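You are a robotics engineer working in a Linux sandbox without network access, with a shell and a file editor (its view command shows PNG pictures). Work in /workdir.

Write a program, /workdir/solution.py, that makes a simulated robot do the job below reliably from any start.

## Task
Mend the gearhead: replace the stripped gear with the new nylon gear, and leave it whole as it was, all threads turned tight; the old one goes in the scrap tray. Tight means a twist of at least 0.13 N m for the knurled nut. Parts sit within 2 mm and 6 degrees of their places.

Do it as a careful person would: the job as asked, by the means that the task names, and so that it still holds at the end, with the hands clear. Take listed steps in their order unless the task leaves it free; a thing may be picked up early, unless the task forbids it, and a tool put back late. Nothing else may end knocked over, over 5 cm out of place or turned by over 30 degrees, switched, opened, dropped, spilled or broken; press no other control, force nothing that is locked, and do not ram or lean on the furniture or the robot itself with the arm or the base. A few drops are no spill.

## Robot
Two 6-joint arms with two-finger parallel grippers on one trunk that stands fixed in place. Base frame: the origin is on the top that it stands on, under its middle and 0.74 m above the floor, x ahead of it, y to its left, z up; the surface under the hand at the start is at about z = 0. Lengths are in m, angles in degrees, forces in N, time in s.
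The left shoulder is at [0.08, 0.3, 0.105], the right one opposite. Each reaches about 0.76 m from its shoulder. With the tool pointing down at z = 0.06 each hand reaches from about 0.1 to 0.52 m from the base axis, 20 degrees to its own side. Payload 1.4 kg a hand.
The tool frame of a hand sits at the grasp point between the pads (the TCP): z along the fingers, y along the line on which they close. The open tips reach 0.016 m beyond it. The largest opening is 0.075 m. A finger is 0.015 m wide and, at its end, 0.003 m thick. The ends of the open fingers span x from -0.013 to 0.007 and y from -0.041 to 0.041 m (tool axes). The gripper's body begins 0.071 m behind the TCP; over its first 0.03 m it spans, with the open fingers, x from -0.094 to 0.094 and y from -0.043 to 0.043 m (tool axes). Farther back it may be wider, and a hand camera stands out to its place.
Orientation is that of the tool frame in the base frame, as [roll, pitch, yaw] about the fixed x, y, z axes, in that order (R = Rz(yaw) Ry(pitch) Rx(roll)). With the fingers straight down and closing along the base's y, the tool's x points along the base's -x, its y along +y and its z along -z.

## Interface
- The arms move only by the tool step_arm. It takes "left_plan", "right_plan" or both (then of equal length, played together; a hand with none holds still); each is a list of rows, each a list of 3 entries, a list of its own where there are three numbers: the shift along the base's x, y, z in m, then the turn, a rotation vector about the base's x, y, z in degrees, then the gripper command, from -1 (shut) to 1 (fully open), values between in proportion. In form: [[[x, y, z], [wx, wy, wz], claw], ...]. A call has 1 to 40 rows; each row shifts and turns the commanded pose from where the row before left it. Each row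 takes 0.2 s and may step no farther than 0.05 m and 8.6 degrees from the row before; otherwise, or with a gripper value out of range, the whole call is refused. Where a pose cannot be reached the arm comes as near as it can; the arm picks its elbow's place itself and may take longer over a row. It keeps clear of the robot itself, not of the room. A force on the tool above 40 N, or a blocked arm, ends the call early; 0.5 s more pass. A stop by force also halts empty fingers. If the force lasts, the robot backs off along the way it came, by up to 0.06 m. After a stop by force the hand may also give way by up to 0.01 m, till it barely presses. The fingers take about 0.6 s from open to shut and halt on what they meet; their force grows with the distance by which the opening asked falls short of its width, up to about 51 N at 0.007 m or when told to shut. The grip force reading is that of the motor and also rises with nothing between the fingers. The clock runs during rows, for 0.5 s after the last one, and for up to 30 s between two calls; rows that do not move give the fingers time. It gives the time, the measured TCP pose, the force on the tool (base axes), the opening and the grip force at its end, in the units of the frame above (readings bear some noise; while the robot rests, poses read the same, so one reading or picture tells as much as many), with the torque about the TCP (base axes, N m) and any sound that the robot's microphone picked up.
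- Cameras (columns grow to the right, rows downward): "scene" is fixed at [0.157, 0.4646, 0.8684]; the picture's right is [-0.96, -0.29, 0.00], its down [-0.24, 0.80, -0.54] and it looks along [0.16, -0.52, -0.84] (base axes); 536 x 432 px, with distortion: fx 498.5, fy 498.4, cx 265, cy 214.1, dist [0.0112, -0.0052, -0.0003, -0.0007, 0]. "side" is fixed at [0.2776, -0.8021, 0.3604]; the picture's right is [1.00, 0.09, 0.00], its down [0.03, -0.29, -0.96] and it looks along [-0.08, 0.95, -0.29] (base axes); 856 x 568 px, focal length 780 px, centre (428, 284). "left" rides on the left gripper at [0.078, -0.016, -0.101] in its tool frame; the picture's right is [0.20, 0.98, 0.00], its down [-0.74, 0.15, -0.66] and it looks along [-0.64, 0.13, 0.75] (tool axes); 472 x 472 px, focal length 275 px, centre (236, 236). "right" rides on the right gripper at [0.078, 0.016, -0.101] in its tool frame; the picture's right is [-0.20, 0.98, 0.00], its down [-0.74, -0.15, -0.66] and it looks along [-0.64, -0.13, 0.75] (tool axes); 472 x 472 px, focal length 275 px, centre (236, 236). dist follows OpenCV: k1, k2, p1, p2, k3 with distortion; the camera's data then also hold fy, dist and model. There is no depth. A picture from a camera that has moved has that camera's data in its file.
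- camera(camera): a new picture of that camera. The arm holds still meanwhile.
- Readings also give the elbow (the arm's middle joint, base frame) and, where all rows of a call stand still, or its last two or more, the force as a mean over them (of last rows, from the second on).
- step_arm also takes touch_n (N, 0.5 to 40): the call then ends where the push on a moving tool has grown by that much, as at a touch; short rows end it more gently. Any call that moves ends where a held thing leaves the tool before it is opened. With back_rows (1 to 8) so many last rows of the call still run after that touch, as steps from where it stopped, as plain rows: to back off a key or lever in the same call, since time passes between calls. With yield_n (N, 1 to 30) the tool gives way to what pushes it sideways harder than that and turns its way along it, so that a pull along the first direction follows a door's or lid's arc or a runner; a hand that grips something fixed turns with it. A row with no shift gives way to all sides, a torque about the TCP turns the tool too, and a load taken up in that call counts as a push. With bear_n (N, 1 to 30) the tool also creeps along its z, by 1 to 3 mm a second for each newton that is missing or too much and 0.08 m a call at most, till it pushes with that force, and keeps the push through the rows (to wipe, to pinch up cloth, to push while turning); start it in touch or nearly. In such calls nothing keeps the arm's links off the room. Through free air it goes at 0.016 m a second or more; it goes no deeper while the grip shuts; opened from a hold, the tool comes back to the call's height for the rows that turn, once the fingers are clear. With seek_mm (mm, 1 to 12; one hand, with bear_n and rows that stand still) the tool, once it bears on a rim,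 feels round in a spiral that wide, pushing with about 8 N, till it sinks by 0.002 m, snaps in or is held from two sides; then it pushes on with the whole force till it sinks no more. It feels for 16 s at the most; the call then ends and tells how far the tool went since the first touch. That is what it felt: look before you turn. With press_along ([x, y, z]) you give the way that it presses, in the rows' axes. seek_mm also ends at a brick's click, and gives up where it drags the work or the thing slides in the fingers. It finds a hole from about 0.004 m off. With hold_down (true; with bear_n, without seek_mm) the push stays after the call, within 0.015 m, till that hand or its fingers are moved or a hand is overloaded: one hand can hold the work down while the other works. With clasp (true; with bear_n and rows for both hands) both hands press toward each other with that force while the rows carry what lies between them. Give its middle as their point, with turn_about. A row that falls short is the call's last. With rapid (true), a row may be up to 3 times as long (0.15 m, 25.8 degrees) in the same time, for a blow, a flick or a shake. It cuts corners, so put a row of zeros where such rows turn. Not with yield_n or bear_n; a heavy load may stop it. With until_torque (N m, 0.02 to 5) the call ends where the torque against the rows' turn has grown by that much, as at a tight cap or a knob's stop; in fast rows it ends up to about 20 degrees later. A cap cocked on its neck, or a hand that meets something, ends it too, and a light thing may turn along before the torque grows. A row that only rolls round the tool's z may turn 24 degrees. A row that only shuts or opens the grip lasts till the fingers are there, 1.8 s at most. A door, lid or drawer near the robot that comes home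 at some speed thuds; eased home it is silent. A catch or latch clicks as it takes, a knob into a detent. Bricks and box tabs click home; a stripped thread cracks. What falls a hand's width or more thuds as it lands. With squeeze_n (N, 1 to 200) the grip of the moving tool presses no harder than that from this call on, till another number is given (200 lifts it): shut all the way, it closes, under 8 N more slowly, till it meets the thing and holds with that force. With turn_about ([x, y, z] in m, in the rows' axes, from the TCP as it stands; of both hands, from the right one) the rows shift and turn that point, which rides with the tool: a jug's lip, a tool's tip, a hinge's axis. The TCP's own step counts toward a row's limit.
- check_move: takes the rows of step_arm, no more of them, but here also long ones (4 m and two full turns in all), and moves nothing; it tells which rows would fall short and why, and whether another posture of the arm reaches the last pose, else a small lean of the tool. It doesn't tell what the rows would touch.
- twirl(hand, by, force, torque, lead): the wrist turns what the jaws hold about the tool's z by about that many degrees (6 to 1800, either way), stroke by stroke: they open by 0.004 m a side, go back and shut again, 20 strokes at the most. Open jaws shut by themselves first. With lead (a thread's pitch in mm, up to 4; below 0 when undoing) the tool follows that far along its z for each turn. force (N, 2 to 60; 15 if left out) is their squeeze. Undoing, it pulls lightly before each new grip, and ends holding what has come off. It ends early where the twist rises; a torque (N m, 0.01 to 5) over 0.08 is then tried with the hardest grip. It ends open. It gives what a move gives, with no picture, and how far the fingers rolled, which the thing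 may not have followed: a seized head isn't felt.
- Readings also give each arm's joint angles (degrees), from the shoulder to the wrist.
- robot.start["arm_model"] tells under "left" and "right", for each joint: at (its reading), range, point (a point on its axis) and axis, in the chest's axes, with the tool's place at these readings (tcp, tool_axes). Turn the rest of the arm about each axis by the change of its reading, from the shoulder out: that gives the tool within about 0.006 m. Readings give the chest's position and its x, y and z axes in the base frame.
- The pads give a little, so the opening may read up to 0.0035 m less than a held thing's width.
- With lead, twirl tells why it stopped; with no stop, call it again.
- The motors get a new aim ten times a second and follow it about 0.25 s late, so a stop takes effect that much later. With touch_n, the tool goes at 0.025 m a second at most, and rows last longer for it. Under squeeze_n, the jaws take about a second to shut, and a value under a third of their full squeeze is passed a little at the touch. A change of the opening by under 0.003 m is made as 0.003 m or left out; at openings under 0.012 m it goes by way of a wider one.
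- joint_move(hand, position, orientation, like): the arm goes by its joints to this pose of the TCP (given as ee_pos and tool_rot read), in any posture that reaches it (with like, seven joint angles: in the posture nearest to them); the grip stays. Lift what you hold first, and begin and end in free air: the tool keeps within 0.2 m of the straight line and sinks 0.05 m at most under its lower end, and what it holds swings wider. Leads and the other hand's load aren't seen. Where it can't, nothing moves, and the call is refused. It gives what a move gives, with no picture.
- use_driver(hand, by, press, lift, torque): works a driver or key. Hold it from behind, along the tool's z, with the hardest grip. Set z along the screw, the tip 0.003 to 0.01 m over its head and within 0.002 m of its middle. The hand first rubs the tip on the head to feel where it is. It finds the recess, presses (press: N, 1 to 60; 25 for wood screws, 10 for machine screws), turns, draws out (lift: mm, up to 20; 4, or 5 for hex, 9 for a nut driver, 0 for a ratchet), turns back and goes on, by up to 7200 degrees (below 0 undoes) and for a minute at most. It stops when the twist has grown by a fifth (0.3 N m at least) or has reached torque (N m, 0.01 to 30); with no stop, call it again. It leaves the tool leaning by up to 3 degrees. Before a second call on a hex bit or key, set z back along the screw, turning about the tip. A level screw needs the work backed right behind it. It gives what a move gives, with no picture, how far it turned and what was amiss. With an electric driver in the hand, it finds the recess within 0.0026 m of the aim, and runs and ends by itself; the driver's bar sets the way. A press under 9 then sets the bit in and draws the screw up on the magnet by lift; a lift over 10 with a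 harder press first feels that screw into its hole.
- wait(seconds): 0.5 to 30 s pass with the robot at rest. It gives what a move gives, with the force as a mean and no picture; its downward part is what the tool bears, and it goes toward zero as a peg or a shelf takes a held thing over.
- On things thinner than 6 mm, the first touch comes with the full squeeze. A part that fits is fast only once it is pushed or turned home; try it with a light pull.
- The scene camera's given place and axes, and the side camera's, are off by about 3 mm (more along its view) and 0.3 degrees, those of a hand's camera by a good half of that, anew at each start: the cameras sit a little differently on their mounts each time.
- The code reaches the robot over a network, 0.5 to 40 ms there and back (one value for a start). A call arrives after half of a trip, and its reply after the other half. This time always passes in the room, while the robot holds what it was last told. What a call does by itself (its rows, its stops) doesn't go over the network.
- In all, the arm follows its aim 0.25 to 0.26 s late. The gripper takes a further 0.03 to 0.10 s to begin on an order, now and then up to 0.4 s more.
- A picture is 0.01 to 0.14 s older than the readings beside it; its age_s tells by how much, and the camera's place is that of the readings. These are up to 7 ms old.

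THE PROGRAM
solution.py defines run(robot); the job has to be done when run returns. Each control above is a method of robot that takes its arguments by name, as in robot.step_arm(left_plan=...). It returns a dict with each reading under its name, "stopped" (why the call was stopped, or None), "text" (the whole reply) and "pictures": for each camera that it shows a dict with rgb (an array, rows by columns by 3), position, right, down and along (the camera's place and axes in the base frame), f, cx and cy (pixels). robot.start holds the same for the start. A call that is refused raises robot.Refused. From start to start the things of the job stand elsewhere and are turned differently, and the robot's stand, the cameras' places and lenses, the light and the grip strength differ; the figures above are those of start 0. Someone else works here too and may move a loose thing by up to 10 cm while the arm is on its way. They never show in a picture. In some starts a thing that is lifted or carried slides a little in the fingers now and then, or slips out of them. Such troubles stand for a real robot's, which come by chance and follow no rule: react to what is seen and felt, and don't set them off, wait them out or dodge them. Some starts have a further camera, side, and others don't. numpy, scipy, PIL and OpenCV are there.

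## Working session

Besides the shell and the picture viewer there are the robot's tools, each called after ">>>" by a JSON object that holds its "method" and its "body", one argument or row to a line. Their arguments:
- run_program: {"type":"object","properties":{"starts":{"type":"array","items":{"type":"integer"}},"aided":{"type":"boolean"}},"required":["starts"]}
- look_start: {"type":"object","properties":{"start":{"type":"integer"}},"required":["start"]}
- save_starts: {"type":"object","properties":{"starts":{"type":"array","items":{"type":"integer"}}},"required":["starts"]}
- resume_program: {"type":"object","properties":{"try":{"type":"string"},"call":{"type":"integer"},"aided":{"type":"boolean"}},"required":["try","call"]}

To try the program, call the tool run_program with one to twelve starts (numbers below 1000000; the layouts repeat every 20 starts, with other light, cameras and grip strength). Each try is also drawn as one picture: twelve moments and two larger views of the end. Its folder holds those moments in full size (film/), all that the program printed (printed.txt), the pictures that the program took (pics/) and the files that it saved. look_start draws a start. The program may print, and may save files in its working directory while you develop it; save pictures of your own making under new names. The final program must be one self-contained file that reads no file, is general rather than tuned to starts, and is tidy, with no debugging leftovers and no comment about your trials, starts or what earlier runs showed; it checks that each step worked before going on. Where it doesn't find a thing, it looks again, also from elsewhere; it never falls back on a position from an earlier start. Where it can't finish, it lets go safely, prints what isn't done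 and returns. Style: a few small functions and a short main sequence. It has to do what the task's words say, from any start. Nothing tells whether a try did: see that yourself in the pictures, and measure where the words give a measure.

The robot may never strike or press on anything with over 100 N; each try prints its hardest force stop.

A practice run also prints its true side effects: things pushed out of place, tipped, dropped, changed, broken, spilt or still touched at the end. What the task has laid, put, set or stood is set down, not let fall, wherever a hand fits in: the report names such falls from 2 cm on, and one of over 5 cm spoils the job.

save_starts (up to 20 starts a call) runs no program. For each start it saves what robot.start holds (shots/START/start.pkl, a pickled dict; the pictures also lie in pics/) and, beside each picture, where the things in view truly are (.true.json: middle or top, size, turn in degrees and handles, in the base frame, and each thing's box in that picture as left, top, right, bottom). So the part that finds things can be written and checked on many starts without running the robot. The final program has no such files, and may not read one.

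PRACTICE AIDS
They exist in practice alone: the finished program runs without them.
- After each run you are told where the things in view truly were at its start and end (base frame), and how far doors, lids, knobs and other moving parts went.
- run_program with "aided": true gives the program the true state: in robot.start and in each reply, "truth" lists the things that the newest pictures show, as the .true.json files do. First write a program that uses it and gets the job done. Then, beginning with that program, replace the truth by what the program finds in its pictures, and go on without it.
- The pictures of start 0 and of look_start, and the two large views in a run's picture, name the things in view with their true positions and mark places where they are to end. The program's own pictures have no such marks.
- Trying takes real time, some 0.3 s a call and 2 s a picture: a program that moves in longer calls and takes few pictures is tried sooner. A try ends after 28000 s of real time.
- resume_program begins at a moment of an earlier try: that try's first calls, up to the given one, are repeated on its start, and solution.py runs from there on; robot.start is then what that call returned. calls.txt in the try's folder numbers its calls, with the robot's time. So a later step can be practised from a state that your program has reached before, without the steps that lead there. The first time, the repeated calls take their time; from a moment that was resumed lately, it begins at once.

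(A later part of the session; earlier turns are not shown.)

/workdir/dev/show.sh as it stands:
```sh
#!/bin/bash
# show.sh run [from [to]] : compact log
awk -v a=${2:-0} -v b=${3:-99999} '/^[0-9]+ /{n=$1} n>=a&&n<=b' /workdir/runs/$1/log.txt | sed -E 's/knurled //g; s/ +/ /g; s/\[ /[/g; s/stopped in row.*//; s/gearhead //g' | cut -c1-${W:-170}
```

View /workdir/runs/021_start111/film.png

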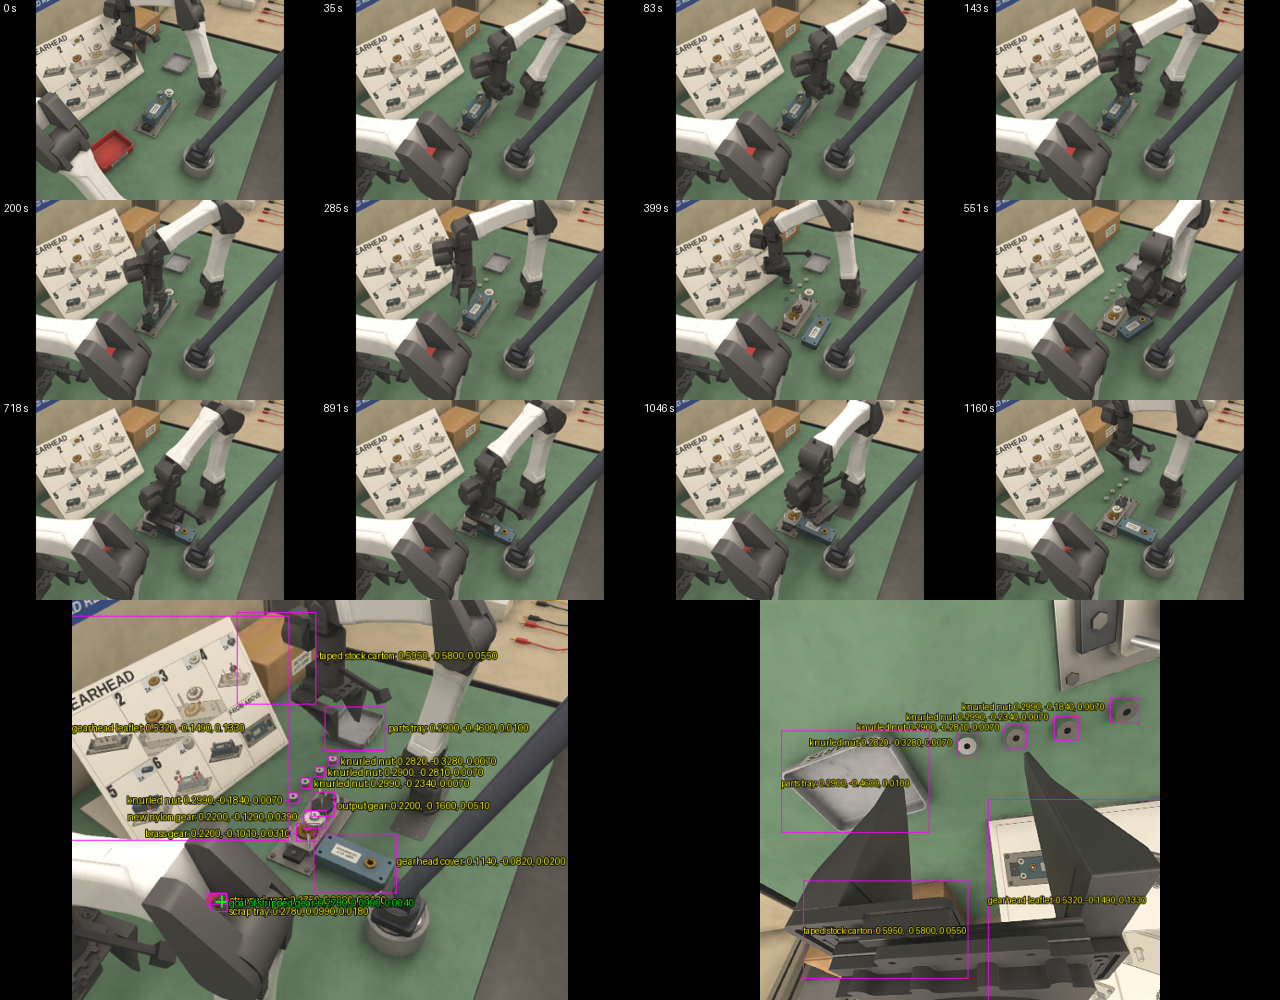

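```bash
cd /workdir; bash dev/show.sh 021_start111 386 448 | grep -v "# at\|# locate\|camera" | cut -c1-200; echo ......;  bash dev/show.sh 021_start111 666 694 | grep -v "# at\|# locate\|camera"; grep "pinch\|LIES" runs/021_start111/log.txt | head -30
```

```text
 # hold share 0.60 n 68 [-0. 0. -0. -0.3 1.2 -4.7] [-0.043 0.056 40.771] [-0.265 -0.014]
 # home [0.11 0.01 0.07 -0.05 -0.18 0.34]
387 step r n3 d[0.3 -0.2 30. ] w[0. 0. -0.] g18.7 -> t509/1456 [222.6 -168.5 88.6] F [-1.0, -0.1, -0.5] Mz 0.01 o18.8 gf0 
 truth: output gear [220, -160, 51] t0 y-20
=== checkpoint 09 after call 387
===== put on cover
388 step r n5 d[-98.9 58.9 40.7] w[-0.7 -1. 5. ] g75.0 -> t511/1459 [123.8 -113. 130.1] F [0.3, -1.1, -0.9] Mz 0.05 o75.0 gf0 
 # search cover 0.02 0.99966675
 # cover share 0.87 n 137 [-0.2 0.1 0.1 0.4 -0. 6. ] [117.027 -80.464 0.095] 0.3424507182340004
390 step r n3 d[-1.2 1.3 -69.5] w[-0.3 0.1 0.6] g71.0 -> t513/1463 [123.3 -112.8 60.1] F [0.4, 1.3, 0.4] Mz -0.04 o71.1 gf0 
 # search cover 0.02 0.99966675
 # cover share 0.82 n 129 [-1.1 -0.7 0.1 1. -0.2 -3.2] [117.161 -79.922 0.127] -0.18365151688794623
392 step r n2 d[-0.5 2. -9.8] w[0.2 -0.1 -0.3] g71.0 -> t514/1466 [121.9 -110.4 51.8] F [0.7, 0.2, 0.1] Mz -0.01 o71.1 gf0 
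393 step r n2 d[0.5 -0.3 -17.5] w[0.1 -0.1 -0.5] g71.0 -> t514/1468 [123.3 -108.5 35.5] F [0.6, 1.3, 1.9] Mz -0.02 o71.1 gf0 
394 step r n1 d[0. -1.8 -3.9] w[-0.1 0. -0.2] g71.0 -> t515/1470 [122.6 -110.8 30.9] F [0.1, -1.2, 0.6] Mz 0.02 o71.1 gf0 
395 step r n2 d[0. 0. 0.] w[0. 0. 0.] g0.0 -> t516/1472 [122.2 -110.9 31. ] F [-0.17, -0.23, 0.66] Mz 0.03 o57.8 gf59 
 # hold share 0.83 n 105 [-1. -0. -0.1 -0.4 -4.3 -1.8] [-18.866 -0.027 28.437] [0.445 0.036]
 # carry [61.8 107.71 123.17 123.17 123.17 123.12]
397 step r n8 d[100. -49.9 97.2] w[-0.1 1.4 0.1] g0.0 -> t518/1479 [173.9 -135.7 125.2] F [0.3, -0.6, 0.2] Mz -0.03 o0.0 gf45 
 truth: cover [128, -101, 20] t3 y-112
 # MISHAP the cover has slipped from the fingers
398 step r n1 d[0. 0. 0.] w[0. 0. 0.] g67.0 -> t520/1480 [174. -136.3 125.3] F [-0.23, 0.01, -0.32] Mz -0.01 o67.1 gf0 
 truth: cover [128, -101, 20] t4 y-112
399 step r n3 d[-0.1 -0. 1.3] w[0.1 0. -0. ] g67.0 -> t521/1482 [173.9 -136.4 125.4] F [-0.37, 0.24, -0.22] Mz 0.02 o67.1 gf0 
400 step r n7 d[85.4 -192.2 -1.7] w[-1.8 -0.8 -97.6] g67.0 -> t523/1485 [256.7 -329.7 122.9] F [-3.0, 0.9, -2.1] Mz 0.0 o67.1 gf0 
401 step l n11 d[-95.4 -422.4 4.8] w[-3.1 -1.2 -99.1] g75.0 -> t526/1491 [164.3 -98.9 129.3] F [-0.7, 5.9, -2.6] Mz 0.02 o74.7 gf0 
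 # search cover 0.02 0.49248764
 # search cover 0.13 0.99965346
 # cover share 0.66 n 101 [-0.3 -1. 0.3 0.2 -0.2 4.4] [127.483 -100.827 0.261] -21.74562520719708
403 step l n11 d[94.1 421.9 -5.6] w[2.3 3. 98.8] g75.0 -> t529/1498 [258.9 328.3 122. ] F [-2.5, -0.6, -1.4] Mz 0.03 o74.7 gf0 
404 step r n11 d[-82.2 209.3 -0.2] w[5.9 2.1 169.1] g75.0 -> t532/1502 [175.9 -121.9 123.4] F [-0.7, -1.4, -1.1] Mz -0.03 o75.0 gf0 
406 step r n5 d[-2.1 1.3 1.7] w[-1.2 -2.3 -49.9] g75.0 -> t534/1506 [172.5 -120.7 126.3] F [-1.4, -1.6, 0.1] Mz 0.04 o75.0 gf0 
408 step r n5 d[-1.8 2.4 0.4] w[-1.5 -2. -50. ] g75.0 -> t536/1511 [171.2 -116. 126.5] F [-0.9, -2.6, -2.0] Mz -0.01 o75.0 gf0 
 truth: stripped gear [275, 99, 12] t0 y-60
410 step r n5 d[-0.6 2.1 -0.9] w[-1.7 -1.8 -50. ] g75.0 -> t537/1516 [171.5 -113.4 124.8] F [0.6, 0.5, 0.5] Mz 0.06 o75.0 gf0 
412 step r n5 d[1.1 0.4 -1.8] w[-2. -1.7 -49.9] g75.0 -> t539/1522 [175.6 -111.3 123.5] F [1.2, 2.1, 1.4] Mz 0.02 o75.0 gf0 
 # LIES cover score 0.81 [129. -100. 1.] tilt 1 views 5
 # pinch 0.14 [128.08 -99.91 28.35] [0.02 0.01 -1. ] 0.06 0.0
414 step r n8 d[-46.9 -16.8 3.1] w[3.1 2.8 106.4] g75.0 -> t543/1533 [126.4 -129.8 126.7] F [1.2, 1.6, 0.5] Mz -0.02 o75.0 gf0 
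 truth: stripped gear [275, 99, 12] t0 y-60
 # search cover 0.02 0.99962974
 # cover share 0.49 n 78 [-0.5 0.9 0.1 0.1 -0.2 -15.2] [129.835 -97.256 0.122] -20.870157222844384
 # search cover 0.13 0.99961555
 # cover share 0.47 n 75 [-0.8 -0. 0.1 -0.1 -0.2 14.2] [129.887 -96.915 0.069] -21.184190062590876
416 step r n7 d[7. 19.6 -2.4] w[-2.9 -3.4 -96. ] g75.0 -> t545/1539 [135.1 -108.3 126.5] F [0.6, 1.7, 0.4] Mz 0.05 o75.0 gf0 
418 step r n5 d[-1.1 -0.8 1.7] w[1.4 1.5 50. ] g75.0 -> t546/1543 [131.8 -113.8 127.8] F [0.2, 1.8, 0.6] Mz -0.04 o75.0 gf0 
420 step r n5 d[0.9 -2.2 0.8] w[1.5 1.8 49.9] g75.0 -> t548/1548 [133.8 -116. 127.4] F [1.3, 1.0, 0.4] Mz -0.06 o75.0 gf0 
 truth: stripped gear [275, 99, 12] t0 y-60
422 step r n5 d[2.2 -2. -0.5] w[1.2 2. 50.1] g75.0 -> t550/1552 [135.9 -114.6 127.7] F [-0.6, -0.8, -1.5] Mz -0.02 o75.0 gf0 
424 step r n5 d[2.6 -0.7 -1.6] w[0.8 2.1 49.9] g75.0 -> t551/1556 [139.2 -114.6 125.5] F [-0.6, -1.0, -0.4] Mz -0.01 o75.0 gf0 
 # LIES cover score 0.75 [130. -100. 3.] tilt 4 views 5
 # pinch 0.35 [128.35 -100.26 30.17] [0.06 0.01 -1. ] 0.06 0.0
426 step r n8 d[-4.4 2. 1.5] w[1.9 -7. -103.5] g73.0 -> t555/1566 [132. -115.9 127. ] F [-0.1, -0.3, 0.3] Mz 0.05 o75.0 gf0 
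 truth: stripped gear [275, 99, 12] t0 y-60
428 step r n2 d[1.8 3.3 -60.3] w[0.6 -0.6 -0.6] g73.0 -> t556/1570 [134.3 -109.8 70.5] F [0.4, -0.1, 1.9] Mz 0.07 o75.0 gf0 
430 step r n3 d[-1.3 -1.9 -35. ] w[-0.7 -0. 0.6] g73.0 -> t558/1574 [133.5 -113.6 33.1] F [-0.3, 0.1, 1.0] Mz -0.01 o75.0 gf0 
431 step r n1 d[-0.5 1.5 -1.2] w[0.1 -0. 0.3] g73.0 -> t558/1575 [132.9 -112.9 30.8] F [-0.9, 0.1, 0.0] Mz -0.01 o75.0 gf0 
432 step r n1 d[-0.2 1. 0.5] w[0.4 -0.2 0.2] g73.0 -> t559/1577 [132.4 -111.7 30.7] F [1.4, 1.2, 0.6] Mz -0.02 o75.0 gf0 
433 step r n2 d[0. 0. 0.] w[0. 0. 0.] g0.0 -> t560/1580 [132.3 -111.9 30.7] F [0.01, -0.66, 0.1] Mz 0.04 o57.8 gf59 
 truth: cover [127, -101, 20] t4 y-112
435 step r n10 d[0.5 -0.2 45. ] w[0. 0. -0.] g0.0 -> t563/1588 [134.6 -110.3 71.5] F [-0.9, 0.5, -3.5] Mz -0.07 o57.8 gf59 
 truth: cover [128, -97, 61] t4 y-112
 # carry [71.82 108.56 108.56 108.56 108.28 107.92 107.49 107.03 106.55 106.06 74.81]
436 step r n12 d[-13.6 20. -0.4] w[-0.4 2.1 -67.8] g0.0 -> t566/1596 [122.6 -94.6 74.6] F [-0.3, 0.1, -1.6] Mz 0.04 o57.8 gf59 
 truth: cover [117, -86, 65] t1 y-179
 truth: stripped gear [275, 99, 12] t0 y-60
 # spot [116. -80. 0.] 0 525
438 step r n2 d[-2.4 5. -39.9] w[0.8 0.2 -0.7] g0.0 -> t567/1601 [122.5 -89.3 34.1] F [-0.5, -0.1, -0.6] Mz 0.03 o57.8 gf59 
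 truth: cover [118, -81, 25] t0 y-180
439 step r n1 d[-1.5 0.3 -3. ] w[-0.1 0.3 0.3] g0.0 -> t568/1603 [120.8 -89.4 32.7] F [0.1, -0.9, 2.9] Mz -0.08 o57.8 gf59 
 truth: cover [116, -81, 23] t0 y180
440 step r n1 d[-0.9 0.3 -3. ] w[-0.1 0.1 0.3] g0.0 -> t568/1605 [120.4 -89.2 32.6] F [-0.3, -1.8, 3.7] Mz -0.08 o57.8 gf59 
441 step r n1 d[-0.7 0.2 -3. ] w[-0.1 0.1 0.3] g0.0 -> t569/1608 [120.3 -89.3 32.2] F [0.9, -1.1, 5.2] Mz -0.02 o57.8 gf59 
 truth: cover [116, -82, 23] t0 y-180
442 step r n1 d[0.4 -0.4 5. ] w[0.1 -0.1 -0.5] g0.0 -> t570/1610 [120.3 -89.7 32.6] F [1.2, 0.2, -2.0] Mz 0.0 o57.8 gf60 
 # set down 6.03
443 step r n3 d[0.3 -0.1 30. ] w[0. 0. -0.] g67.8 -> t571/1614 [119.7 -87.6 59. ] F [0.0, 0.7, -1.2] Mz -0.02 o67.8 gf0 
 truth: cover [116, -81, 20] t3 y-180
444 step r n12 d[28.5 -10.7 62.9] w[3. 5.8 179.3] g75.0 -> t574/1618 [144.9 -92.8 124.7] F [-1.0, 0.1, 1.1] Mz -0.06 o74.9 gf0 
 # search cover 0.02 0.9995835
 # cover share 0.52 n 82 [-0.7 -0.4 0.1 0.2 -0.1 16.1] [114.853 -80.053 0.102] -91.07530529186728
 # search cover 0.13 0.99964774
 # cover share 0.51 n 81 [-0.5 -0.3 0.1 0.1 -0. 17.5] [114.829 -80.141 0.11 ] -90.99451274018465
446 step r n3 d[-16.5 -0.3 0.2] w[-0.1 -0.6 -3.9] g75.0 -> t576/1622 [129.6 -95.9 124.1] F [1.4, 0.9, 1.6] Mz 0.04 o74.9 gf0 
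448 step r n5 d[-2.5 0.5 1.5] w[-0.5 -2. -50. ] g75.0 -> t577/1626 [125.3 -98.9 126.4] F [-2.2, -1.5, -0.1] Mz 0.02 o74.9 gf0 
......
666 step r n3 d[0.3 -0.2 30. ] w[0. 0. -0.] g68.1 -> t778/2140 [120.4 -88.7 56.6] F [1.5, 0.3, -2.6] Mz 0.04 o68.0 gf0 
 truth: cover [116, -81, 20] t3 y180
667 step r n4 d[-17.2 -1.1 67.2] w[-0.5 -0.3 -0.2] g75.0 -> t779/2143 [106.6 -85.6 126.9] F [0.7, 1.3, 1.3] Mz -0.01 o75.0 gf0 
 # search cover 0.02 0.99954563
 # cover share 0.43 n 68 [1.2 0. 0.2 0. 0. -4.9] [120.877 -79.916 0.166] -90.27788726555139
 # search cover 0.13 0.99954563
 # cover share 0.43 n 68 [-0.5 0.1 0. 0. 0. -5.5] [121.109 -79.921 0.01 ] -90.31281511045617
669 step r n4 d[18.1 0.7 -1. ] w[-0.4 -0.7 -24.3] g75.0 -> t781/2147 [121.8 -85.7 125.9] F [1.9, 2.7, 1.2] Mz 0.05 o75.0 gf0 
671 step r n5 d[-0.9 -0.8 1.8] w[1.1 1.8 50. ] g75.0 -> t782/2152 [118.8 -92. 126.3] F [-1.2, -2.5, -2.5] Mz -0.02 o75.0 gf0 
673 step r n5 d[0.8 -2.4 0.7] w[0.9 2. 50. ] g75.0 -> t784/2156 [120.6 -93.8 127.8] F [-0.8, -2.4, -2.2] Mz -0.03 o75.0 gf0 
 truth: stripped gear [275, 99, 12] t0 y-60
675 step r n5 d[2.7 -1.8 -0.3] w[0.8 2. 50.1] g75.0 -> t786/2160 [123.6 -93.4 127.5] F [1.1, 3.2, 1.8] Mz 0.02 o75.0 gf0 
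677 step r n5 d[2.6 -0.3 -1.5] w[0.5 2.1 50. ] g75.0 -> t787/2165 [125.1 -92.8 125.2] F [0.4, 0.1, 0.2] Mz -0.06 o75.0 gf0 
 # LIES cover score 0.79 [117. -78. 4.] tilt 5 views 5
 # pinch 0.85 [116.14 -80.19 30.6 ] [0.04 0.07 -1. ] 0.06 0.0
679 step r n11 d[-6. 4.4 -0.7] w[4.9 -1.9 -176. ] g73.0 -> t792/2175 [119. -90. 124.4] F [0.9, -0.1, -0.1] Mz 0.03 o75.0 gf0 
 truth: stripped gear [275, 99, 12] t0 y-60
681 step r n2 d[1.9 0.1 -59.4] w[0.1 -0. -0.8] g73.0 -> t793/2179 [119.4 -89.1 66.9] F [1.3, 2.1, 1.6] Mz 0.05 o75.0 gf0 
683 step r n3 d[1.6 -0. -32.7] w[-0. -0.1 0.5] g73.0 -> t794/2182 [120.5 -88.8 33.5] F [-0.5, 2.1, 1.4] Mz -0.01 o75.0 gf0 
684 step r n1 d[0.3 -0.3 -2.5] w[-0. -0. 0.2] g73.0 -> t795/2183 [121.6 -88.9 30.8] F [-0.1, 0.6, 0.9] Mz 0.0 o75.0 gf0 
685 step r n2 d[0. 0. 0.] w[0. 0. 0.] g0.0 -> t796/2186 [121.6 -89.1 30.9] F [-0.33, -0.09, 0.43] Mz 0.01 o58.5 gf59 
687 step r n10 d[0.4 -0.4 45. ] w[0. 0. -0.] g0.0 -> t799/2193 [123. -90.3 69.5] F [0.0, -2.7, -2.0] Mz 0.02 o2.3 gf0 
 truth: cover [116, -79, 20] t3 y-180
 # MISHAP the cover has slipped from the fingers
688 step r n1 d[0. 0. 0.] w[0. 0. 0.] g67.0 -> t800/2196 [123.4 -90.2 69.5] F [-0.22, 0.14, -0.06] Mz 0.02 o67.1 gf0 
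689 step r n4 d[0.4 -0.1 55. ] w[0.1 0. 0.2] g67.0 -> t801/2198 [122.6 -90.5 121.6] F [0.17, -1.14, -1.39] Mz 0.03 o67.1 gf0 
690 step r n12 d[22.7 -2.6 0.1] w[-4.3 2.3 180.2] g75.0 -> t804/2202 [147.9 -91.2 124. ] F [0.7, 2.2, 1.2] Mz -0.03 o75.0 gf0 
 # search cover 0.02 0.99966675
 # cover share 0.53 n 84 [0.2 -0.5 0.1 0.2 0.2 4.5] [115.152 -76.973 0.099] -89.74273321680597
 # search cover 0.13 0.99966675
 # cover share 0.51 n 80 [-0.9 0.3 0.2 0.1 -0.1 5.1] [115.212 -77.018 0.152] -89.71011918455396
692 step r n3 d[-16.5 -0.4 0.3] w[-0.1 -0.6 -4.9] g75.0 -> t806/2206 [130.5 -94.2 124.4] F [0.2, -1.6, -2.1] Mz 0.05 o75.0 gf0 
694 step r n5 d[-2.9 0.5 1.5] w[-0.3 -1.9 -49.9] g75.0 -> t807/2210 [125.5 -94.7 126.2] F [-0.7, -2.2, -2.4] Mz 0.06 o75.0 gf0 
  # LIES cover score 0.81 [ 129. -100.    1.] tilt 1 views 5
  # pinch 0.14 [128.08 -99.91  28.35] [ 0.02  0.01 -1.  ] 0.06 0.0
  # LIES cover score 0.75 [ 130. -100.    3.] tilt 4 views 5
  # pinch 0.35 [ 128.35 -100.26   30.17] [ 0.06  0.01 -1.  ] 0.06 0.0
  # LIES cover score 0.78 [117. -79.   2.] tilt 2 views 5
  # pinch 0.55 [116.45 -79.91  29.14] [ 0.03  0.02 -1.  ] 0.06 0.0
  # LIES cover score 0.78 [117. -80.   4.] tilt 4 views 5
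  # pinch 0.69 [115.48 -81.6   30.86] [ 0.05  0.05 -1.  ] 0.06 0.0
  # LIES cover score 0.79 [116. -78.   3.] tilt 4 views 5
  # pinch 0.8 [115.4  -79.39  30.23] [ 0.04  0.06 -1.  ] 0.06 0.0
  # LIES cover score 0.77 [118. -78.   3.] tilt 2 views 5
  # pinch 0.55 [117.18 -78.34  29.94] [ 0.02  0.03 -1.  ] 0.06 0.0
  # LIES cover score 0.79 [118. -78.   4.] tilt 4 views 5
  # pinch 0.67 [116.37 -79.29  31.3 ] [ 0.04  0.04 -1.  ] 0.06 0.0
  # LIES cover score 0.78 [118. -78.   2.] tilt 3 views 5
  # pinch 0.55 [116.81 -79.04  29.09] [ 0.05  0.02 -1.  ] 0.06 0.0
  # LIES cover score 0.78 [117. -79.   4.] tilt 4 views 5
  # pinch 0.72 [115.88 -80.67  30.47] [ 0.03  0.05 -1.  ] 0.06 0.0
  # LIES cover score 0.79 [117. -78.   4.] tilt 5 views 5
  # pinch 0.85 [116.14 -80.19  30.6 ] [ 0.04  0.07 -1.  ] 0.06 0.0
  # LIES cover score 0.79 [118. -77.   3.] tilt 3 views 5
  # pinch 0.57 [116.75 -77.65  30.39] [ 0.04  0.03 -1.  ] 0.06 0.0
  # LIES cover score 0.79 [117. -79.   3.] tilt 4 views 5
  # pinch 0.67 [116.   -79.95  30.02] [ 0.05  0.04 -1.  ] 0.06 0.0
  # LIES cover score 0.79 [117. -79.   3.] tilt 4 views 5
  # pinch 0.76 [115.61 -80.11  29.54] [ 0.04  0.06 -1.  ] 0.06 0.0
  # LIES cover score 0.78 [118. -77.   3.] tilt 4 views 5
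  # pinch 0.76 [116.51 -78.45  30.13] [ 0.05  0.06 -1.  ] 0.06 0.0
  # LIES cover score 0.78 [117. -80.   3.] tilt 3 views 5
  # pinch 0.42 [115.57 -79.61  30.16] [ 0.05  0.   -1.  ] 0.06 0.0
```

```bash
cd /workdir; bash dev/show.sh 021_start106 66 130 | grep -v "# at\|camera" | cut -c1-220; grep -n "stopped" runs/021_start106/log.txt | head -5 | cut -c1-600
```

```text
66 step r n4 d[-0.7 1. 66.4] w[-0.1 -0.1 0.4] g35.0 -> t108/295 [253.3 -243.8 121.3] F [-0.26, 0.7, -0.73] Mz 0.0 o35.0 gf0 
67 step r n8 d[0.8 0.5 1.9] w[-0.5 2.9 -104.8] g37.5 -> t111/300 [257.4 -242.2 125.1] F [0.0, -1.2, 1.9] Mz 0.03 o38.0 gf0 
 # locate share 0.90 n 121 [-0.5 0.1 -0.2 0.6 3.4 2.2] 123
 # search nut 0.02 0
 # search nut 0.13 0.99260473
 # nut share 0.57 n 21 [0. -0.5 0. 0.1 0. -0. ] [269.89 -288.238 0.025] 40.68271559127321
69 step r n4 d[0.1 0.1 0.5] w[-0. 0.6 -21.7] g75.0 -> t112/305 [257.8 -242.9 125.8] F [1.1, 0.2, 1.3] Mz 0.05 o75.0 gf0 
 # locate share 0.88 n 121 [-1. 0.2 0. -0. 2.1 4.9] 119
71 step r n5 d[0. -0.6 -0.6] w[-0. -1.4 49.7] g75.0 -> t114/309 [253.4 -243.9 124.1] F [-1.2, 0.1, -0.3] Mz -0.08 o75.0 gf0 
 # locate share 0.81 n 111 [0.3 0.1 0.1 0.1 -0.1 -3.2] 125
73 step r n5 d[-0.3 0. -1.1] w[0.5 -1.3 50.2] g75.0 -> t116/313 [253.8 -244.4 122.9] F [-2.2, -1.4, -1.6] Mz -0.06 o75.0 gf0 
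 # locate share 0.95 n 222 [-0.4 0.8 0.3 1.1 0.9 0.4] 222
75 step r n5 d[0.2 0. -1.1] w[0.8 -1.4 50.1] g75.0 -> t117/318 [255.5 -242.8 122.8] F [1.3, 0.7, 0.8] Mz 0.0 o75.0 gf0 
 # locate share 0.91 n 223 [-0.1 -0. -0. -0.2 -0.2 -3.6] 226
77 step r n5 d[-0.5 1.1 -0.3] w[0.7 -1.5 50.2] g75.0 -> t119/322 [256.4 -242.4 122.5] F [1.9, 0.6, 2.3] Mz 0.0 o75.0 gf0 
 # locate share 0.97 n 363 [0.1 0.4 0.1 -1. 0.9 4.9] 367
 # LIES nut score 0.46 [264. -284. 9.] tilt 90 views 5
 # pinch 2.92 [278.15 -291.7 19.11] [-0.52 0.33 -0.79] 0.02 7.5
79 step r n8 d[8.8 -38.3 1.2] w[-0.9 2.8 -109. ] g37.5 -> t124/333 [261.9 -280. 122.5] F [-0.3, 0.9, -0.2] Mz 0.04 o38.0 gf0 
 # locate share 0.97 n 117 [-0. -0.2 -0. -0.3 0.2 0.1] 118
 # search nut 0.02 0.9955326
 # nut share 0.65 n 24 [-0. 0.5 -0. -0. -0. -0. ] [270.676 -285.788 -0.005] 65.1443748158396
 # search nut 0.13 0.9993754
 # nut share 0.62 n 23 [-0.1 0.3 -0. -0. -0. -0. ] [270.643 -285.725 -0.006] 65.14437482509835
81 step r n7 d[-0.1 1.3 -1.2] w[0.9 -2.8 98.6] g75.0 -> t126/339 [265. -279.4 122.9] F [-1.2, -1.7, -1.3] Mz -0.03 o75.0 gf0 
 # locate share 0.96 n 273 [-0.1 -0. 0.1 0.5 -1.1 -1.3] 274
83 step r n5 d[0.1 -0.9 0.2] w[-0.3 1.5 -49.9] g75.0 -> t128/343 [262.1 -280.7 122.1] F [-2.9, -0.4, -2.0] Mz 0.02 o75.0 gf0 
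 # locate share 0.94 n 222 [0.3 0.3 -0.2 -0.3 -1.7 1.5] 223
85 step r n5 d[-0.3 -0.8 1. ] w[-0.5 1.3 -50.1] g75.0 -> t129/347 [262. -281. 123.5] F [-3.3, 0.7, -2.3] Mz 0.05 o75.0 gf0 
 # locate share 0.99 n 118 [0. 0.1 -0. 0.2 -0.1 -0.8] 118
87 step r n5 d[-0. 0.2 1. ] w[-0.3 1.3 -50. ] g75.0 -> t131/350 [265.2 -280.5 124.7] F [0.2, 0.8, 1.3] Mz 0.06 o75.0 gf0 
 # locate share 0.73 n 35 [-0.4 0. 0. 0.5 1. 3. ] 37
89 step r n5 d[0.2 0.8 0.6] w[0.1 1.5 -50. ] g75.0 -> t133/354 [265.9 -279.7 125.9] F [1.7, 1.0, 0.0] Mz 0.03 o75.0 gf0 
 # locate share 0.77 n 73 [-0.3 0.2 0. 0.3 0.9 1. ] 72
 # LIES nut score 0.45 [264. -284. 9.] tilt 90 views 5
 # pinch 1.98 [277.91 -291.97 19.13] [-0.51 0.33 -0.79] 0.02 7.5
91 step r n6 d[10.1 -7.3 -0.4] w[33.1 -0.8 67. ] g33.6 -> t137/363 [273. -286.9 124.3] F [-3.4, 0.5, -0.3] Mz -0.04 o33.6 gf0 
 # locate share 0.94 n 169 [0.4 -0.7 -0.3 -3. -2.2 -3.9] 165
93 step r n3 d[-1.4 0.6 -69.8] w[-0. 18.6 -0.1] g33.6 -> t138/367 [270.4 -288.2 56.3] F [-2.2, 0.3, 0.0] Mz -0.01 o33.6 gf0 
 # locate share 0.89 n 116 [0. -0.2 -0.4 -0.3 -1.1 1.3] 120
95 step r n3 d[0.7 2.2 -32.5] w[-0.4 -0.1 0.5] g33.6 -> t139/371 [272.8 -285.7 25.1] F [0.7, -0.3, 1.7] Mz 0.05 o33.6 gf0 
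96 step r n1 d[-1.4 -0.3 -4. ] w[-0.1 0.2 -0.1] g33.6 -> t140/373 [271.9 -286.2 21.8] F [1.8, 0.0, 1.1] Mz -0.04 o33.6 gf0 
97 step r n1 d[-0.7 -0.4 -1.5] w[-0. 0.3 -0.1] g33.6 -> t141/374 [272. -285.8 21.6] F [-0.1, 1.1, 0.3] Mz 0.0 o33.6 gf0 
98 step r n1 d[-0.8 -0.4 -1.4] w[-0. 0.3 -0.1] g33.6 -> t142/376 [271.2 -285.8 19.8] F [-2.6, 0.3, 1.4] Mz 0.05 o33.6 gf0 
99 step r n2 d[0. 0. 0.] w[0. 0. 0.] g0.0 -> t143/378 [270.9 -286.3 19.6] F [-0.09, 0.16, 0.84] Mz -0.03 o17.2 gf55 
 truth: nut [264, -283, 9] t89 y-118
101 step r n4 d[0.2 -0. 15.9] w[0. 0. 0.] g0.0 -> t144/383 [269.9 -285.9 29.8] F [0.7, 0.7, -1.5] Mz -0.02 o17.2 gf55 
 truth: nut [263, -283, 19] t90 y-118
 # carry [54.88 55.18 55.18 55.18 53.53]
102 step r n13 d[-2.5 19.1 19.8] w[-22.8 -81.5 17.8] g0.0 -> t147/392 [267.2 -267. 51.6] F [1.6, -0.6, 0.9] Mz -0.05 o17.2 gf55 
 truth: nut [274, -269, 41] t8 y-112
 # locate share 0.73 n 47 [-0.3 -0.1 -0.5 -0.9 2.1 1.2] 48
 # spot [282.96 -272. 3.49] 0 23
104 step r n1 d[0.7 0.5 -24.8] w[-0.5 -0.6 -0. ] g0.0 -> t148/397 [268. -266.9 27.1] F [-0.6, -1.2, 0.9] Mz 0.06 o17.2 gf55 
 truth: nut [275, -269, 17] t7 y-112
105 step r n1 d[-0.3 0.3 -3. ] w[0.2 0.1 -0.1] g0.0 -> t149/399 [267.9 -266.2 24.1] F [1.5, 0.0, 1.3] Mz -0.02 o17.2 gf55 
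 truth: nut [275, -268, 14] t7 y-112
106 step r n1 d[-0.3 -0.2 -3. ] w[0.3 0.1 -0.1] g0.0 -> t149/401 [267.1 -266. 20.5] F [-0.6, 0.4, 0.5] Mz 0.0 o17.2 gf55 
 truth: nut [274, -267, 11] t7 y-112
107 step r n1 d[0.2 -0.5 -3. ] w[0.1 0. 0. ] g0.0 -> t150/403 [267.8 -267.1 17.5] F [-0.2, -1.3, -0.7] Mz 0.04 o17.2 gf55 
 truth: nut [275, -268, 7] t7 y-112
108 step r n1 d[-0.2 0.1 -3. ] w[-0. 0.1 0.2] g0.0 -> t151/405 [269.5 -266.9 17.2] F [-0.6, 1.0, 1.8] Mz -0.05 o17.2 gf55 
 truth: nut [277, -268, 7] t7 y-112
109 step r n1 d[-1.2 -0.1 -3. ] w[-0. 0.2 0. ] g0.0 -> t152/407 [271. -266.4 16.9] F [0.0, 0.5, 1.9] Mz 0.02 o17.2 gf55 
 truth: nut [278, -268, 7] t6 y-112
110 step r n1 d[-1.5 -0.4 -3. ] w[-0.1 0.3 -0.1] g0.0 -> t152/409 [271.6 -267. 15.2] F [-1.2, 0.6, 1.7] Mz -0.01 o17.2 gf55 
 truth: nut [280, -267, 7] t5 y-112
111 step r n1 d[4.7 0.9 4.3] w[0.2 -1.2 -0. ] g0.0 -> t153/411 [273.2 -266.7 16.8] F [0.1, 0.0, 2.3] Mz 0.0 o17.2 gf55 
 truth: nut [281, -268, 7] t5 y-112
 # set down -2.04
112 step r n3 d[0.7 0.1 29.9] w[0. -0. 0.] g27.2 -> t154/414 [270.8 -267.1 41.5] F [-0.4, 0.5, -1.1] Mz 0.02 o27.2 gf0 
 truth: nut [280, -268, 7] t0 y-112
113 step r n6 d[11.8 -0.3 81.4] w[0.2 46.1 0.3] g37.5 -> t156/417 [270.5 -269. 65.6] F [0.1, 0.9, -1.3] Mz -0.06 o27.2 gf0 right hand out of reach, approached as far as t
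 # MISHAP the right hand was stopped on its way
114 step r n1 d[0. 0. 0.] w[0. 0. 0.] g37.2 -> t157/419 [270.4 -268. 66.3] F [0.04, 0.18, -0.51] Mz 0.02 o37.2 gf0 
115 step r n4 d[1.3 0.9 58. ] w[-0. -0.2 -0.2] g37.2 -> t157/420 [270.4 -268. 66.4] F [-0.3, -0.1, 0.8] Mz -0.01 o37.2 gf0 right hand out of reach, approached as far as t
 # MISHAP the right hand was stopped on its way
116 step r n1 d[0. 0. 0.] w[0. 0. 0.] g47.2 -> t158/421 [270.4 -268.1 66.4] F [0.01, -0.22, -0.58] Mz 0.02 o47.2 gf0 
117 step r n4 d[1.3 -0.1 57.2] w[0. -0.1 -0. ] g47.2 -> t159/422 [270.4 -268.1 66.4] F [-0.9, 0.0, -1.4] Mz 0.03 o47.2 gf0 right hand out of reach, approached as far as t
 # MISHAP the right hand was stopped on its way
118 step r n1 d[0. 0. 0.] w[0. 0. 0.] g57.2 -> t160/424 [270.4 -268.3 66.4] F [-0.11, 0.77, -0.31] Mz 0.0 o57.2 gf0 
119 step r n4 d[1.3 0.3 57.2] w[-0.1 -0. 0.4] g57.2 -> t160/425 [270.4 -268.3 66.4] F [-0.9, 0.3, -1.4] Mz -0.02 o57.2 gf0 right hand out of reach, approached as far as t
 # MISHAP the right hand was stopped on its way
120 step r n1 d[0. 0. 0.] w[0. 0. 0.] g67.2 -> t161/426 [270.4 -267.7 66.5] F [0.05, -0.29, -0.77] Mz 0.01 o67.2 gf0 
121 step r n4 d[1.4 0.5 57.2] w[0. -0.1 0. ] g67.2 -> t162/427 [270.4 -267.7 66.5] F [0.4, 0.1, 0.0] Mz -0.01 o67.2 gf0 right hand out of reach, approached as far as the 
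 # MISHAP the right hand was stopped on its way
 # TROUBLE the nut keeps going wrong
122 step r n1 d[0. 0. 0.] w[0. 0. 0.] g75.0 -> t163/429 [270.4 -267.8 66.5] F [-0.01, 0.09, -0.43] Mz -0.02 o75.0 gf0 
123 step r n5 d[-15.7 -56.9 57.6] w[3.5 45.5 -8. ] g75.0 -> t164/430 [270.4 -267.8 66.5] F [0.1, -0.2, -0.1] Mz -0.02 o75.0 gf0 right hand out of reach, approached as far
124 step r n1 d[0. 0. 0.] w[0. 0. 0.] g75.0 -> t164/431 [270.4 -267.8 66.6] F [0.2, -0.61, -0.38] Mz -0.03 o75.0 gf0 
125 step r n5 d[-15.7 -56.8 57.6] w[3.5 45.5 -8. ] g75.0 -> t165/433 [270.4 -267.8 66.6] F [-0.5, -1.2, -0.1] Mz 0.02 o75.0 gf0 right hand out of reach, approached as far
126 step r n1 d[0. 0. 0.] w[0. 0. 0.] g75.0 -> t166/434 [270.4 -267.8 66.6] F [-0.14, 0.18, -0.23] Mz -0.01 o75.0 gf0 
127 step r n5 d[-15.7 -56.8 57.5] w[3.5 45.6 -8. ] g75.0 -> t166/436 [270.5 -267.8 66.6] F [-0.1, 0.0, -0.1] Mz -0.03 o75.0 gf0 right hand out of reach, approached as far
239:  # MISHAP the right hand was stopped on its way
242:  # MISHAP the right hand was stopped on its way
245:  # MISHAP the right hand was stopped on its way
248:  # MISHAP the right hand was stopped on its way
251:  # MISHAP the right hand was stopped on its way
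```

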